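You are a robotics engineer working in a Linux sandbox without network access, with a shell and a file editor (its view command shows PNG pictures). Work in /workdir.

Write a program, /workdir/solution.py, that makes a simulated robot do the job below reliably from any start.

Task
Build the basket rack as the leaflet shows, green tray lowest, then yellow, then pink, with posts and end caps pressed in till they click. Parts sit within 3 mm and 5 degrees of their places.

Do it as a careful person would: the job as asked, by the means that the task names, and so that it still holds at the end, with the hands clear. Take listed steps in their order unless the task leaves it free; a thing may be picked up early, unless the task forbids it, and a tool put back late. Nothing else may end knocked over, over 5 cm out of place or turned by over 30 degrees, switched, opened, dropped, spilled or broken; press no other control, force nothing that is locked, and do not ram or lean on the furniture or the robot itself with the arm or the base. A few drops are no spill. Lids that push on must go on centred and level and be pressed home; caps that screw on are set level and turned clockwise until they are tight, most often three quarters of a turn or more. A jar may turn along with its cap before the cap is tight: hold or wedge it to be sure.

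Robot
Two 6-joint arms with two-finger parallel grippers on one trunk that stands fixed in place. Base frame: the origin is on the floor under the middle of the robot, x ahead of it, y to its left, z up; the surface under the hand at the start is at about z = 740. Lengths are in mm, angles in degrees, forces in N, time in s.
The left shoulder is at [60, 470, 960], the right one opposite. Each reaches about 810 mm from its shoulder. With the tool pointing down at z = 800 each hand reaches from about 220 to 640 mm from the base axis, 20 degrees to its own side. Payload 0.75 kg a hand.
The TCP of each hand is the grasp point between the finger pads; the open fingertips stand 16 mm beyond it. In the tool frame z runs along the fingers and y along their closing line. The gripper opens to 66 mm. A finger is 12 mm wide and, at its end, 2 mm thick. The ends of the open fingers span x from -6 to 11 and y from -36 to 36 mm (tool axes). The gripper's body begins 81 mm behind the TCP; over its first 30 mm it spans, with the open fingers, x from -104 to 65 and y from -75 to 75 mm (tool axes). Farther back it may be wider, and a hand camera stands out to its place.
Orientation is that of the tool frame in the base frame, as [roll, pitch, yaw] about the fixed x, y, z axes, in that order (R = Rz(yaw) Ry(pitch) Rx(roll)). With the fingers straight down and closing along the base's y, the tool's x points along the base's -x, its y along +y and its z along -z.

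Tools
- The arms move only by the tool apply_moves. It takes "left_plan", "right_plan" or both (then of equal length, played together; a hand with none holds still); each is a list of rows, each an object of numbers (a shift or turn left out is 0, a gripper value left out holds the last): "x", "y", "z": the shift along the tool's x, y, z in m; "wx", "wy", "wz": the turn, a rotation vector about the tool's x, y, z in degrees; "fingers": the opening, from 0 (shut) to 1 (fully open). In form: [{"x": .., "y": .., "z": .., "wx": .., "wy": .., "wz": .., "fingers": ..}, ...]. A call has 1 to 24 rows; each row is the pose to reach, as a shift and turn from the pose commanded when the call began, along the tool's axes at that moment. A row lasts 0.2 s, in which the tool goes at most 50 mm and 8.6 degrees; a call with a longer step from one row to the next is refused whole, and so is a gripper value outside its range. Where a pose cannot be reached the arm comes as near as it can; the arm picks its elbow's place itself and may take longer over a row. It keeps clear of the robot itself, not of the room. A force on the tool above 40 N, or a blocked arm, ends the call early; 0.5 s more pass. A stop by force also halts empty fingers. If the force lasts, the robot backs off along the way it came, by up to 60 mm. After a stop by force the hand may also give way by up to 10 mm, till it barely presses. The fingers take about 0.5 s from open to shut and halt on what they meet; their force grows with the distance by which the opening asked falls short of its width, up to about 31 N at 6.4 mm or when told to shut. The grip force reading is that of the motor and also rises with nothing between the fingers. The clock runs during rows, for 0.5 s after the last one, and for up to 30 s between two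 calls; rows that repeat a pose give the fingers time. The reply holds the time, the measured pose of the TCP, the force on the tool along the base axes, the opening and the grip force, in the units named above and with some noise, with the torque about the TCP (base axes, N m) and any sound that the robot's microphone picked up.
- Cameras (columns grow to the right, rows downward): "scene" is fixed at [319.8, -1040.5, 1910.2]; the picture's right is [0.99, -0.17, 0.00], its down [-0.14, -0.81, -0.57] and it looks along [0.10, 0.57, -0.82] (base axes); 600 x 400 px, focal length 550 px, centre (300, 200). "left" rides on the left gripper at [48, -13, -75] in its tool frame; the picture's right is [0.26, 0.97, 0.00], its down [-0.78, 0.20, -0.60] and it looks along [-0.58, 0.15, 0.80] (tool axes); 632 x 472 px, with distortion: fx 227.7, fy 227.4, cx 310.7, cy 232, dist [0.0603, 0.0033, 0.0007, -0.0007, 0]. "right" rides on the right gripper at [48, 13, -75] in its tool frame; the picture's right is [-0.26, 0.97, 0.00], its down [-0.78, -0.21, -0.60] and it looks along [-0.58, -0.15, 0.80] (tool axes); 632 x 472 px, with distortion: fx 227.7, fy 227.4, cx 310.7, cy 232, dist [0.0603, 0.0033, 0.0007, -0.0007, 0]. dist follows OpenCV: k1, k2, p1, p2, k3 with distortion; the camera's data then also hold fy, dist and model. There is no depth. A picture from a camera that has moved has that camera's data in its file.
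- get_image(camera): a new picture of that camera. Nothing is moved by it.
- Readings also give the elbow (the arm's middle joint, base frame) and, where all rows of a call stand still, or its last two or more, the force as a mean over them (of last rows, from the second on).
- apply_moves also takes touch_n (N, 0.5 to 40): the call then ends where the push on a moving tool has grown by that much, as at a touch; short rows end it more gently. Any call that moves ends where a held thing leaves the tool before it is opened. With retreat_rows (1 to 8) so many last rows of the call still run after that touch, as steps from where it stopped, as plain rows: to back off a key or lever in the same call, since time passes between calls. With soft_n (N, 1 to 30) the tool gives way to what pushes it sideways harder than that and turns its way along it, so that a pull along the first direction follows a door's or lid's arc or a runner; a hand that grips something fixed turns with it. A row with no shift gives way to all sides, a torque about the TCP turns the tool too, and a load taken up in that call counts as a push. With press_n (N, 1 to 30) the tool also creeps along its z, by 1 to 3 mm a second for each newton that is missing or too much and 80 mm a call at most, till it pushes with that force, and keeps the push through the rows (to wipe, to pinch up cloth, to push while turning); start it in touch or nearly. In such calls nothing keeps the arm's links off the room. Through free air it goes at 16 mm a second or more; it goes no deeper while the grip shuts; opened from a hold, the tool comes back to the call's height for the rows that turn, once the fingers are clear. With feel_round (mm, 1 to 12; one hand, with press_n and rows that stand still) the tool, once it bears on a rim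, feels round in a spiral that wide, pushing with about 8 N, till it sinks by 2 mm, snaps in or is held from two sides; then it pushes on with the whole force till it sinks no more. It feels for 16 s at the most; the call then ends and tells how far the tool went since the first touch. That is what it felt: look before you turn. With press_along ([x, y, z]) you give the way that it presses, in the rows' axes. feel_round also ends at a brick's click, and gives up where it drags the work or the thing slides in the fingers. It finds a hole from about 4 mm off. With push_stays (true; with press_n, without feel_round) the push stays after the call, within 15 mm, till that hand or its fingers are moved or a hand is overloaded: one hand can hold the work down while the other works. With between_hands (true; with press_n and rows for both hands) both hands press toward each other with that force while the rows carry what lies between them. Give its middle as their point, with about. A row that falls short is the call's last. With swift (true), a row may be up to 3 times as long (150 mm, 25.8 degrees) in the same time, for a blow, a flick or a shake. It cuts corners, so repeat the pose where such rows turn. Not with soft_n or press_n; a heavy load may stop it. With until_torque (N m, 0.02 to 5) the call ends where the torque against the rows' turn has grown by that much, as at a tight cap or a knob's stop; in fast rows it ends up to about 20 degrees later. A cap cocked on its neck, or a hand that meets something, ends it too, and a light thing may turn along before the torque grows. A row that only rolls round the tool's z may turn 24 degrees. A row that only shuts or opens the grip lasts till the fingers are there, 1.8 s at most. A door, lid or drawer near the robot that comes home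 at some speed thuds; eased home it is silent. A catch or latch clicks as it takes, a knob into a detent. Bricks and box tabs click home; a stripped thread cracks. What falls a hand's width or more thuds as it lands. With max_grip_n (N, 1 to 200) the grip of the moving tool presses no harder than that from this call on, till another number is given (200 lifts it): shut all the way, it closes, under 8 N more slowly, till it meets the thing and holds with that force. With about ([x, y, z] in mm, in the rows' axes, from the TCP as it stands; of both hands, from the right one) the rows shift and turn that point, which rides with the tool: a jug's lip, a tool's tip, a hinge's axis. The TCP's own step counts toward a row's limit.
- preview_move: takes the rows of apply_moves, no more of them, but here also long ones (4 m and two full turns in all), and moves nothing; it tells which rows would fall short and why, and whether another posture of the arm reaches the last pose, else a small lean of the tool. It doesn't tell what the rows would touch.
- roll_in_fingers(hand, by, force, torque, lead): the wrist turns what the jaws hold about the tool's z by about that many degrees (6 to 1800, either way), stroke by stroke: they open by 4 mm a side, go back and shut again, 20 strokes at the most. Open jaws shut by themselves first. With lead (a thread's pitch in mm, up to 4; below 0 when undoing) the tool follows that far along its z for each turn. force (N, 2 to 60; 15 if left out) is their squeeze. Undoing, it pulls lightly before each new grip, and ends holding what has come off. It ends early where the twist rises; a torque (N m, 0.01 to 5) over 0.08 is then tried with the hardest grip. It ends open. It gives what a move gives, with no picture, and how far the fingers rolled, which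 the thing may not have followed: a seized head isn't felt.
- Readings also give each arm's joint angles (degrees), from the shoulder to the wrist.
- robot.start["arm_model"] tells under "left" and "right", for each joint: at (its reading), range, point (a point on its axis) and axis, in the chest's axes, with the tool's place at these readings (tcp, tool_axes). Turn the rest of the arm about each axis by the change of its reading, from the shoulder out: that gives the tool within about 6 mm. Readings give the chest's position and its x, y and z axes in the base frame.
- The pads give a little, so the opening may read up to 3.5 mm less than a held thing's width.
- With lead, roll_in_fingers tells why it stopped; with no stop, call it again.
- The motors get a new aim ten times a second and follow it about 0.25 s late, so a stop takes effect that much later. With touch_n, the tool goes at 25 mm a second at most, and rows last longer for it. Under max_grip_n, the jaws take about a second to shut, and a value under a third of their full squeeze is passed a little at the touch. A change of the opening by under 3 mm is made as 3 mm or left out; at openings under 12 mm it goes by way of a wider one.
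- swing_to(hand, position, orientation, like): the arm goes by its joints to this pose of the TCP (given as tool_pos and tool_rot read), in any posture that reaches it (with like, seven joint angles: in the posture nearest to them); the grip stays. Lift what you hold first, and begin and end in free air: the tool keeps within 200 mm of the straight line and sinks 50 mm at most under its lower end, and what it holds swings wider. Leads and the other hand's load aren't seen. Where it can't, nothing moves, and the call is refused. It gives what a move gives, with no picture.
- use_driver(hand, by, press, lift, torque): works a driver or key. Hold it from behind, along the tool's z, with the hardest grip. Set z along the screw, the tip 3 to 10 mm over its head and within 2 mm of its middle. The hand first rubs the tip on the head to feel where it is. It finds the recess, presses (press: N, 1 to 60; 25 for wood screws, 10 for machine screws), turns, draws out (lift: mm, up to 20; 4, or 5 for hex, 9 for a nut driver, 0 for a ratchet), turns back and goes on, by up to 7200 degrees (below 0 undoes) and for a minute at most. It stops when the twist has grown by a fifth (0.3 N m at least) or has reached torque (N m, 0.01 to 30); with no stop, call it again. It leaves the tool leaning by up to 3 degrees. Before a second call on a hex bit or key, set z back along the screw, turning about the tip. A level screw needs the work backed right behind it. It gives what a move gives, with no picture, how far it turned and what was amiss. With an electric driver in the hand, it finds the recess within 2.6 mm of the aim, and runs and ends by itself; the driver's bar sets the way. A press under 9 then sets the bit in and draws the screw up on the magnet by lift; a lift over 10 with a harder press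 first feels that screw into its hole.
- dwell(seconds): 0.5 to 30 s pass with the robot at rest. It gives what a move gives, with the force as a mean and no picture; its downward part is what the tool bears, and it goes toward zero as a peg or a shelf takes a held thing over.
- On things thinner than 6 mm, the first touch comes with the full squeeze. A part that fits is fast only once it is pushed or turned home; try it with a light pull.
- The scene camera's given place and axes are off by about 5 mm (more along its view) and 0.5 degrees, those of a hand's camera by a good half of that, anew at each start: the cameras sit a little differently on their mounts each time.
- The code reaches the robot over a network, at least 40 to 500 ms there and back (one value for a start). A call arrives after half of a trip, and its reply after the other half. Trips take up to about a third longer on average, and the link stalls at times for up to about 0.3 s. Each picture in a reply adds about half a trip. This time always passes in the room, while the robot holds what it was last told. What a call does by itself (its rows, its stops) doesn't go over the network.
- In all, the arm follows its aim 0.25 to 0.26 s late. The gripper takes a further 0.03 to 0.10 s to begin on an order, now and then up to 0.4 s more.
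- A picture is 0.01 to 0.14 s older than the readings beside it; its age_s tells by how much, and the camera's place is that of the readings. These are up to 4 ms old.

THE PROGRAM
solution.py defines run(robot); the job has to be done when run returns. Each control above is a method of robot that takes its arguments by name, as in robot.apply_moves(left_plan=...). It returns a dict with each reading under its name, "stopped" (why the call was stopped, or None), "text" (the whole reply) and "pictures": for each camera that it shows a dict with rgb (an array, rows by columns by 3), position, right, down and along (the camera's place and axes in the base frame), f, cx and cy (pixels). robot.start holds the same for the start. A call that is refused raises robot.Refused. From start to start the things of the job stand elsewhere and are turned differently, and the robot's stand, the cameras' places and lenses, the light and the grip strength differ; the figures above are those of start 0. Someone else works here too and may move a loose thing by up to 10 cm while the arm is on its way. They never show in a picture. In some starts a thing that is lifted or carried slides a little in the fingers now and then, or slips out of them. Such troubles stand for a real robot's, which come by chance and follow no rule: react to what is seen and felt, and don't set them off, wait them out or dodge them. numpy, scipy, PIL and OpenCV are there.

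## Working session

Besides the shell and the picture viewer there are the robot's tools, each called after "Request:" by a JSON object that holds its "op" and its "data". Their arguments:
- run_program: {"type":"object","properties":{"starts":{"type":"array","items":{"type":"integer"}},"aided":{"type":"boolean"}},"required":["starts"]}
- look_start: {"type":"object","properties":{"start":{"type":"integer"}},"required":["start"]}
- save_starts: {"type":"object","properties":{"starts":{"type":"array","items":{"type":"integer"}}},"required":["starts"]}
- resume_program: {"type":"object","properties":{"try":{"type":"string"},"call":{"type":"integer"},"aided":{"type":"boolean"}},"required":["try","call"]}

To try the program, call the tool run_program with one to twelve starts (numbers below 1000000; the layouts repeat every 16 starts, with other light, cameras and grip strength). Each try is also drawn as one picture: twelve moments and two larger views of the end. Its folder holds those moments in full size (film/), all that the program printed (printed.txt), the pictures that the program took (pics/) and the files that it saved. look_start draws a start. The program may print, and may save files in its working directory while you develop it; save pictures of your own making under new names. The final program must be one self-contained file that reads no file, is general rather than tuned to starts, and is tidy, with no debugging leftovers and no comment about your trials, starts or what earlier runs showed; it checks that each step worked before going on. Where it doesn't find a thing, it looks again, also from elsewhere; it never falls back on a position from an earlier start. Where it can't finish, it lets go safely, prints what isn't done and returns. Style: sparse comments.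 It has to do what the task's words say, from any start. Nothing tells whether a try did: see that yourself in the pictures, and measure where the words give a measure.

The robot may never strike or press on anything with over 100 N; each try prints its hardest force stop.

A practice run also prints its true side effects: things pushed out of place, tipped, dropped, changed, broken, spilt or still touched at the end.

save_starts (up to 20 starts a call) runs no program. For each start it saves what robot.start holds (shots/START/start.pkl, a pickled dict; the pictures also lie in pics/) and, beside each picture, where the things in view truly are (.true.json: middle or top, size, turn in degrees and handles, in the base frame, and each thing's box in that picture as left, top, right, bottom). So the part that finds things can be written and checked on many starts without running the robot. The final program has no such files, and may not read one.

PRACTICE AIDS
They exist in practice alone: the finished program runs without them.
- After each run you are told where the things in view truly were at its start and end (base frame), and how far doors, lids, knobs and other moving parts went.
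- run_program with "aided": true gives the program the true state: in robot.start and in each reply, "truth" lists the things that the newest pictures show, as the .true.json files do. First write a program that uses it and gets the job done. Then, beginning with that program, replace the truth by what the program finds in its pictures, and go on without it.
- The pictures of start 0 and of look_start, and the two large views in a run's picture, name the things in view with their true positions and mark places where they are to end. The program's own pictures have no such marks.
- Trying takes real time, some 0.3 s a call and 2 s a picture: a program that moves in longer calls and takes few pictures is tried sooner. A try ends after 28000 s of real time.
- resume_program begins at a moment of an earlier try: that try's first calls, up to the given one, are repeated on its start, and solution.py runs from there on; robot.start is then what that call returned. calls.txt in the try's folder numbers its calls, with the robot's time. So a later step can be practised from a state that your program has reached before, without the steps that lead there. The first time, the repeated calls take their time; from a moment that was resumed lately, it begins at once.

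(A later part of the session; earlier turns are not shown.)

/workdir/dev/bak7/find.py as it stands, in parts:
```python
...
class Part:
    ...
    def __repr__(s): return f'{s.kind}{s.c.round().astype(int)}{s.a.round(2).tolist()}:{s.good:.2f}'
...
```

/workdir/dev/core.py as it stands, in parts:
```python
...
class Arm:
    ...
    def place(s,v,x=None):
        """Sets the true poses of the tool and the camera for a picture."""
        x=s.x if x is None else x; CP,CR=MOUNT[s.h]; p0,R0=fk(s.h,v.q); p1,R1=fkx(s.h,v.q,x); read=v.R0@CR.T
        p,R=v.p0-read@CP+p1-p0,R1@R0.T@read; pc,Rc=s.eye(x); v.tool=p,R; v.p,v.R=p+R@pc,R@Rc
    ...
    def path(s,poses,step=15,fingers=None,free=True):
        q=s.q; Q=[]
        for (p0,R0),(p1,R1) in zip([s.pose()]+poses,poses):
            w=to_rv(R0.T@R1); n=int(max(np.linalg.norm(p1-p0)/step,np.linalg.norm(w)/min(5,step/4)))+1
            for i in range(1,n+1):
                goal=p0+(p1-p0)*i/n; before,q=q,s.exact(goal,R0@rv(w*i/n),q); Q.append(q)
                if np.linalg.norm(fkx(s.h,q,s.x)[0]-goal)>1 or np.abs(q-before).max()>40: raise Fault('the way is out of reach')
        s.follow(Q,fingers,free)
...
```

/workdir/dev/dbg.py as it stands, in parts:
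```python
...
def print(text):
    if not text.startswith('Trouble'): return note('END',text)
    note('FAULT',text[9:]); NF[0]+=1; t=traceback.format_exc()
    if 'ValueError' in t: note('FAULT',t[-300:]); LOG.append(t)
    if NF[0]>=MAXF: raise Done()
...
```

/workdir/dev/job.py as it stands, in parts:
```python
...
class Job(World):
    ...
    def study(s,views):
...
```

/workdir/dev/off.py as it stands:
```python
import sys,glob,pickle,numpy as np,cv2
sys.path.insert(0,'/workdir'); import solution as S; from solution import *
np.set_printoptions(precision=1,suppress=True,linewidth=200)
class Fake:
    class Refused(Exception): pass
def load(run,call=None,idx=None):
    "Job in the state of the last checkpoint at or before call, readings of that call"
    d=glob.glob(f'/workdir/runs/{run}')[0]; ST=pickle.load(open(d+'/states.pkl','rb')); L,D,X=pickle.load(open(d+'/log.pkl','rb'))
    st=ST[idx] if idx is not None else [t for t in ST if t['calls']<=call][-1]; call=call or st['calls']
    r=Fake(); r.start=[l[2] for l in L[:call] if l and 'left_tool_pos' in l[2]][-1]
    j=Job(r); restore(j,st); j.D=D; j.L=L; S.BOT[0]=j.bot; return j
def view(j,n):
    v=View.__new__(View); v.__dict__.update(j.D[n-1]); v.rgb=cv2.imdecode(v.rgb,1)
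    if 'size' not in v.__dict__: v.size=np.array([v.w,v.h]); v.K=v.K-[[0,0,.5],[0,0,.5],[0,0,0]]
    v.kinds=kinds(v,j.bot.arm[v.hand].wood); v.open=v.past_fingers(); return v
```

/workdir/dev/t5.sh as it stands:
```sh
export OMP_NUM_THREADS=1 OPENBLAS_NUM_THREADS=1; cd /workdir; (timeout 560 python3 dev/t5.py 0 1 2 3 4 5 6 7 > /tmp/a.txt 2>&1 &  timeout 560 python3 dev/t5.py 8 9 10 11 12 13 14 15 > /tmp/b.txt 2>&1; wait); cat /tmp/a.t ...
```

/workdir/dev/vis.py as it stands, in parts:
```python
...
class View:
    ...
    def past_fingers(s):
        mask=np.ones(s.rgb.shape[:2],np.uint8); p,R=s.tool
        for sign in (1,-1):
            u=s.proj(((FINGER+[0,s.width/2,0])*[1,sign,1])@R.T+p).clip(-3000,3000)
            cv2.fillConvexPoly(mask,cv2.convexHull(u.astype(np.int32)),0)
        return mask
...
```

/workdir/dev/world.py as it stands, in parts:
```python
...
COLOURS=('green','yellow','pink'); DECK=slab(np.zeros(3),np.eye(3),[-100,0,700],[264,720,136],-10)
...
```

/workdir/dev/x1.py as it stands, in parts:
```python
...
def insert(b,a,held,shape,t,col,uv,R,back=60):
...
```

```bash
cd /workdir && cat > /tmp/a.py <<'E'
import sys,time; sys.path.insert(0,'dev')
from off import *
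S.VERB=1
for r in ('030_start12','030_start14'):
    j=load(r,idx=0); old=list(j.loose); tr=dict(j.trays); V=[view(j,n) for n in range(1,20)]; x0=[a.x for a in j.arms]
    for a in j.arms: a.x=0*a.x
    for v in V: j.bot.arm[v.hand].place(v); v.open=v.past_fingers()
    j.loose=[]; t=time.time(); j.study(V); print(time.time()-t,j.strayed,[np.abs(j.trays[c][0]-tr[c][0]).max().round(2) for c in COLOURS],[np.abs(a.x-x).max().round(2) for a,x in zip(j.arms,x0)])
    print([(round(min(np.linalg.norm(p.o-o.o) for o in old),1),round(p.good,2)) for p in j.loose].__repr__().replace('np.float64',''))
j=load('030_start12',122); 
E
python3 /tmp/a.py; head -2 runs/030_start12/notes.txt | cut -c1-140; bash dev/t5.sh | cut -c1-14 | tr '\n' ';'
```

```text
0/0 misfit 23 [0.8 0.8 1. 1.1]
0/0 misfit 23 [0.8 0.8 1. 1.1]
0/0 cal [534.2 -201.2 88.6 556.2 105.4 87.2 542.9 -557.8 98.1]
0/0 parts 8 4
41/19 cal 25 [0.8 0.9 1.1 1.1] [534.1 -201.4 88.6 556.2 105.2 87.2 542.6 -557.7 98.1]
41/19 parts 8 4
Traceback (mos;  File "/workd;    for s in m;              ;  File "/workd;    m=w.next_m;  File "/workd;    old=getatt;              ;  File "/workd;    m=old(s); ;  File "/workd;    colour=COL;           ~~~;IndexError: tu;Traceback (mos;  File "/workd;    for s in m;              ;  File "/workd;    m=w.next_m;  File "/workd;    old=getatt;              ;  File "/workd;    m=old(s); ;  File "/workd;    colour=COL;           ~~~;IndexError: tu;Traceback (most recent call last):
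  File "/tmp/a.py", line 8, in <module>
    j.loose=[]; t=time.time(); j.study(V); print(time.time()-t,j.strayed,[np.abs(j.trays[c][0]-tr[c][0]).max().round(2) for c in COLOURS],[np.abs(a.x-x).max().round(2) for a,x in zip(j.arms,x0)])
                                           ~~~~~^^^^^^^^^^^^^^^^^^^^^^^^^^^^^^^^^^^^^^^^^^^^^^^^^^^^^^^^^^^^^^^^^^^^^^^^^^^^^^^^^^^^^^^^^^^^^^^^^^^^^^^^^^^^^^^^^^^^^^^^^^^^^^^^^^^^^^^^^^^^^^^^^^^
TypeError: print() takes 1 positional argument but 4 were given
```

```bash
cd /workdir; ls; ls dev; wc -l dev/*.py | tail -50; cat dev/mk.sh; cat dev/dbg.py; cat dev/t5.py; cat dev/t5.sh
```

```text
__pycache__
dev
pics
runs
shots
solution.py
start0
v
all.py
bak7
base.py
c1.py
cal0.py
caldata.py
core.py
core_old.py
core_old2.py
dbg.py
e1.py
e10.py
e11.py
e12.py
e2.py
e3.py
e4.py
e5.py
e6.py
e7.py
e8.py
e9.py
ed.py
find.py
fitlag.py
good_024.py
good_030.py
grid.py
job.py
job_old.py
kin.py
lib0.py
mk.sh
mkworld.py
mont.py
mv.py
off.py
plan.py
pv.py
rev.py
s1.py
sum.sh
t1.py
t2.py
t3.py
t4.py
t5.py
t5.sh
t6.py
vis.py
w0.pkl
w1.pkl
w10.pkl
w11.pkl
w12.pkl
w13.pkl
w14.pkl
w15.pkl
w2.pkl
w3.pkl
w4.pkl
w5.pkl
w6.pkl
w7.pkl
w8.pkl
w9.pkl
world.py
worlds.pkl
x1.py
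x2.py
    34 dev/all.py
    37 dev/base.py
    27 dev/c1.py
    27 dev/cal0.py
    20 dev/caldata.py
   148 dev/core.py
   107 dev/core_old.py
   127 dev/core_old2.py
    75 dev/dbg.py
    11 dev/e1.py
    12 dev/e10.py
     7 dev/e11.py
    20 dev/e12.py
    15 dev/e2.py
    12 dev/e3.py
    18 dev/e4.py
    38 dev/e5.py
    22 dev/e6.py
    54 dev/e7.py
    29 dev/e8.py
    43 dev/e9.py
     5 dev/ed.py
   108 dev/find.py
    13 dev/fitlag.py
  1265 dev/good_024.py
  1398 dev/good_030.py
    89 dev/grid.py
   416 dev/job.py
   328 dev/job_old.py
    21 dev/kin.py
    52 dev/lib0.py
    22 dev/mkworld.py
    17 dev/mont.py
     8 dev/mv.py
    15 dev/off.py
   207 dev/plan.py
    15 dev/pv.py
    54 dev/rev.py
    13 dev/s1.py
     6 dev/t1.py
    27 dev/t2.py
    20 dev/t3.py
    14 dev/t4.py
    34 dev/t5.py
    25 dev/t6.py
    48 dev/vis.py
   220 dev/world.py
    68 dev/x1.py
    32 dev/x2.py
  5423 total
#!/bin/bash
# mk.sh ['python overrides'] [RUN STATE_INDEX]
cd /workdir; cat dev/{base,kin,vis,grid,rev,core,find,plan,world,job,dbg}.py > solution.py; echo "$1" >> solution.py
if [ -n "$2" ]; then python3 - "$2" "$3" <<'Q'
import pickle,glob,sys,base64
d=pickle.load(open(glob.glob(f'/workdir/runs/{sys.argv[1]}*/states.pkl')[0],'rb'))[int(sys.argv[2])]
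open('/workdir/solution.py','a').write(f"STATE={base64.b64encode(pickle.dumps(d))!r}\n"); print('resume at call',d['calls'])
Q
fi
python3 -m py_compile solution.py

import pickle,time,traceback
LOG=[]; BOT=[None]; STATES=[]; NF=[0]; VERB=0; MAXF=10; CALLS=[]; VIEWS=[]; MOVES=[]; JOB=[None]
def note(*a):
    np.set_printoptions(precision=1,suppress=True,linewidth=250)
    l=' '.join(str(x) for x in a); l=' '.join(l.split()).replace('[ ','[').replace(' ]',']')
    LOG.append(f"{len(CALLS)}/{len(VIEWS)} {l}")
    if VERB or l.startswith(('FAULT','END')): _print(LOG[-1][:120])
Part.__repr__=lambda s:f'{s.kind}{s.c.round().astype(int)}{s.a.round(2).tolist()}:{s.good:.2f}'
def describe(m):
    if m[0]=='take_tray': note('== tray',m[1],m[2].h,'drag'*m[3].drag,m[3].pivot,m[4][0])
    elif m[0]=='nudge': note('== nudge',m[1].h,m[2],m[3][2],m[3][3]-m[3][2],m[4][:,2])
    else: note('==',m[0],m[1].h,m[2].kind,m[2].c,m[2].a,{k:m[3][k] for k in ('lean','flip','along','deep','w','aside')},m[4] if m[0]=='fetch' else m[4].h)
def state(s):
    P=lambda p:p and (p.kind,p.o,p.a)
    return dict(calls=len(CALLS),trays=dict(s.trays),loose=[P(p) for p in s.loose],held=P(s.held),seated=set(s.seated),top=s.top,holders=s.holders,leaflet=s.leaflet,edges=s.edges,site=s.site,
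                busy=s.busy.h,parked=[a.h for a in s.parked],arms={a.h:(a.x,a.wood,a.qc) for a in s.arms},bias={a.h:a.bias for a in s.arms},focus=s.focus)
class Done(BaseException): pass
def restore(s,d):
    for k in ('trays','seated','top','holders','leaflet','edges','site','focus'): setattr(s,k,d[k])
    s.loose=[Part(*p) for p in d['loose']]; s.held=d['held'] and Part(*d['held']); s.busy=s.bot.arm[d['busy']]; s.parked={s.bot.arm[h] for h in d['parked']}
    for a in s.arms: a.x,a.wood,a.qc=d['arms'][a.h]; a.bias=d.get('bias',{}).get(a.h,a.bias)
def wrap(cls,name):
    def deco(f):
        old=getattr(cls,name); setattr(cls,name,lambda s,*a,**k:f(old,s,*a,**k))
    return deco
_print=print
def print(text):
    if not text.startswith('Trouble'): return note('END',text)
    note('FAULT',text[9:]); NF[0]+=1; t=traceback.format_exc()
    if 'ValueError' in t: note('FAULT',t[-300:]); LOG.append(t)
    if NF[0]>=MAXF: raise Done()
cv2.setNumThreads(1)
def pack(v): return v if isinstance(v,dict) else {k:(cv2.imencode('.png',x)[1] if k=='rgb' else x) for k,x in v.__dict__.items() if k not in ('tint','kinds','open')}
@wrap(Job,'step')
def _(old,s): STATES.append(state(s)); open('notes.txt','w').write('\n'.join(LOG)+'\n'); return old(s)
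@wrap(Job,'next_move')
def _(old,s):
    m=old(s); m and JOB[0] and describe(m); return m
@wrap(Bot,'call')
def _(old,s,name,**kw):
    r=old(s,name,**kw)
    for l in r['text'].split('\n') if 'left_tool_pos' in r else []:
        if not l.startswith(('left','right','chest','time_s','stops so')): note('  TEXT',l[:110])
    CALLS.append((name,kw,{k:v for k,v in r.items() if k!='pictures'})); return r
@wrap(Arm,'look')
def _(old,s):
    v=old(s); VIEWS.append(v)
    if len(VIEWS)>20: VIEWS[:-1]=[pack(t) for t in VIEWS[:-1]]
    return v
@wrap(Arm,'follow')
def _(old,s,Q,fingers=None,free=True):
    p0=s.pose()[0]; q0=s.q; c0=s.qc.copy(); b=s.bias.copy(); old(s,Q,fingers,free)
    MOVES.append(dict(h=s.h,call=len(CALLS),free=free,bias=b,p0=p0,p=fkx(s.h,Q[-1],s.x)[0],p1=s.pose()[0],q0=q0,c0=c0,q1=s.q,c1=s.qc.copy(),qt=Q[-1]))
DROP=0; DROPT=0; DICE=np.random.default_rng(int(time.time())); PLAN={}
@wrap(Arm,'send')
def _(old,s,qs,fingers=None):
    j=JOB[0]; thing=j and (j.held or (j.carried and not j.carried[1].drag and j.carried[1]))
    if thing and j.busy is s and s.width>3:
        if id(thing) not in PLAN: PLAN[id(thing)]=[thing,s.b.last['time_s']+DICE.uniform(2,12 if j.held else 7) if DICE.random()<(DROP if j.held else DROPT) else 1e9]
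        if s.b.last['time_s']+len(qs)*.2>PLAN[id(thing)][1]:
            PLAN[id(thing)][1]=1e9; k=int(DICE.integers(len(qs)))+1; old(s,qs[:k]); old(s,qs[k-1:k]*2,.6 if j.held else 1); j.held=None; j.focus=s.pose()[0]; j.carried and j.bot.last.__setitem__(s.h+'_gripper_width',0)
            note('== DROP',s.pose()[0]); raise Fault('test drop')
    return old(s,qs,fingers)
@wrap(Job,'build')
def _(old,s):
    JOB[0]=s
    try: old(s)
    except Done: pass
_run=run
def run(robot):
    try: _run(robot)
    finally:
        job=JOB[0]; note('END faults',NF[0],'cpu',round(time.process_time())); open('notes.txt','w').write('\n'.join(LOG)+'\n')
        pickle.dump(STATES+[state(job)],open('states.pkl','wb')); pickle.dump(MOVES,open('moves.pkl','wb')); pickle.dump((CALLS,[pack(v) for v in VIEWS],{a.h:a.x for a in job.arms}),open('log.pkl','wb'))
import sys; sys.path.insert(0,'/workdir/dev')
from off import *
import time
def world(n):
    r=Fake(); r.start=pickle.load(open(f"/workdir/runs/{'012' if n<8 else '013'}_start{n}/log.pkl",'rb'))[0][0][2]
    j=Job(r); restore(j,pickle.load(open(f'/workdir/dev/w{n}.pkl','rb'))); return j
def draw(w):
    im=np.full((800,1300,3),235,np.uint8); px=lambda P:np.round(np.column_stack([500-P[:,1],1000-P[:,0]])).astype(np.int32)
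    def poly(t,half,col,th=2): cv2.polylines(im,[px(np.array([[-1,-1],[1,-1],[1,1],[-1,1]])*half@Rz(t[2])[:2,:2].T+t[:2])],True,col,th)
    for c,col in zip(COLOURS,((0,160,0),(220,180,0),(230,80,160))): poly(plan_of(*w.trays[c]),(140,88),col,4)
    for t in w.holders: poly(t,(100,17),(150,100,50))
    poly(w.leaflet+np.r_[Rz(w.leaflet[2])[:2,0]*100,0],(100,210),(90,90,90)); n,r,l=w.edges; poly(np.array([n+350,(r+l)/2,0]),(350,(l-r)/2),(0,0,0))
    if w.site is not None: poly(w.site,(140,88),(0,0,255),1)
    for p in w.loose:
        a=px(np.array([p.o+p.a*8,p.o+p.a*(p.long-8)])); cv2.line(im,a[0].tolist(),a[1].tolist(),(0,0,200) if p.kind=='cap' else (60,60,60),20); cv2.circle(im,a[0].tolist(),5,(255,0,0),-1)
    return im
def play(s,w=None):
    w=w or world(s); out=[]; t0=time.time(); I=lambda c:'%d,%d'%tuple(c[:2])
    for step in range(24):
        m=w.next_move()
        if not m: break
        if m[0]=='take_tray':
            _,c,arm,grip,goal=m; drag=grip.drag; out.append(f"{c[0].upper()}{arm.h[0]}{'D' if drag else ''}>{I(goal[0])}")
            if goal[0][2]>TABLE+50: w.top+=1; w.trays[c]=flat(plan_of(*w.trays[COLOURS[w.top-1]]),TABLE+TIER*w.top)
            else: w.trays[c]=goal
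        else:
            _,arm,part,g,k=m; held=held_as(part,g); w.loose.remove(part); tag=f"{arm.h[0]}{part.kind[0] if part.a[2]>.7 else 'L'}{g['lean']}{'f'*g['flip']}"+(f"[{g['gap']:.0f}]" if g['gap']<4 else '')
            if m[0]=='relay': p=w.plan_lay(arm,held,k)[1][2]; w.loose.append(p); out.append(f"R{tag}({I(part.c)}>{I(p.c)})")
            else:
                c,(k,R,q)=w.plan_socket(arm,held,[k],w.room()); w.seated.add((w.top,k)); out.append(tag+(f':{c:.1f}' if c>1.5 else ''))
                if not route(arm,w.room(),g['q'],q,21,skin_of(held.kind,held.o,held.a)): out.append('NOROUTE')
    print(s,'OK' if len(w.seated)==12 else 'FAIL',round(time.time()-t0),*out,flush=True); return w
if __name__=='__main__':
    for s in map(int,sys.argv[1:]): play(s)
export OMP_NUM_THREADS=1 OPENBLAS_NUM_THREADS=1; cd /workdir; (timeout 560 python3 dev/t5.py 0 1 2 3 4 5 6 7 > /tmp/a.txt 2>&1 &  timeout 560 python3 dev/t5.py 8 9 10 11 12 13 14 15 > /tmp/b.txt 2>&1; wait); cat /tmp/a.txt /tmp/b.txt | cut -c1-260
```

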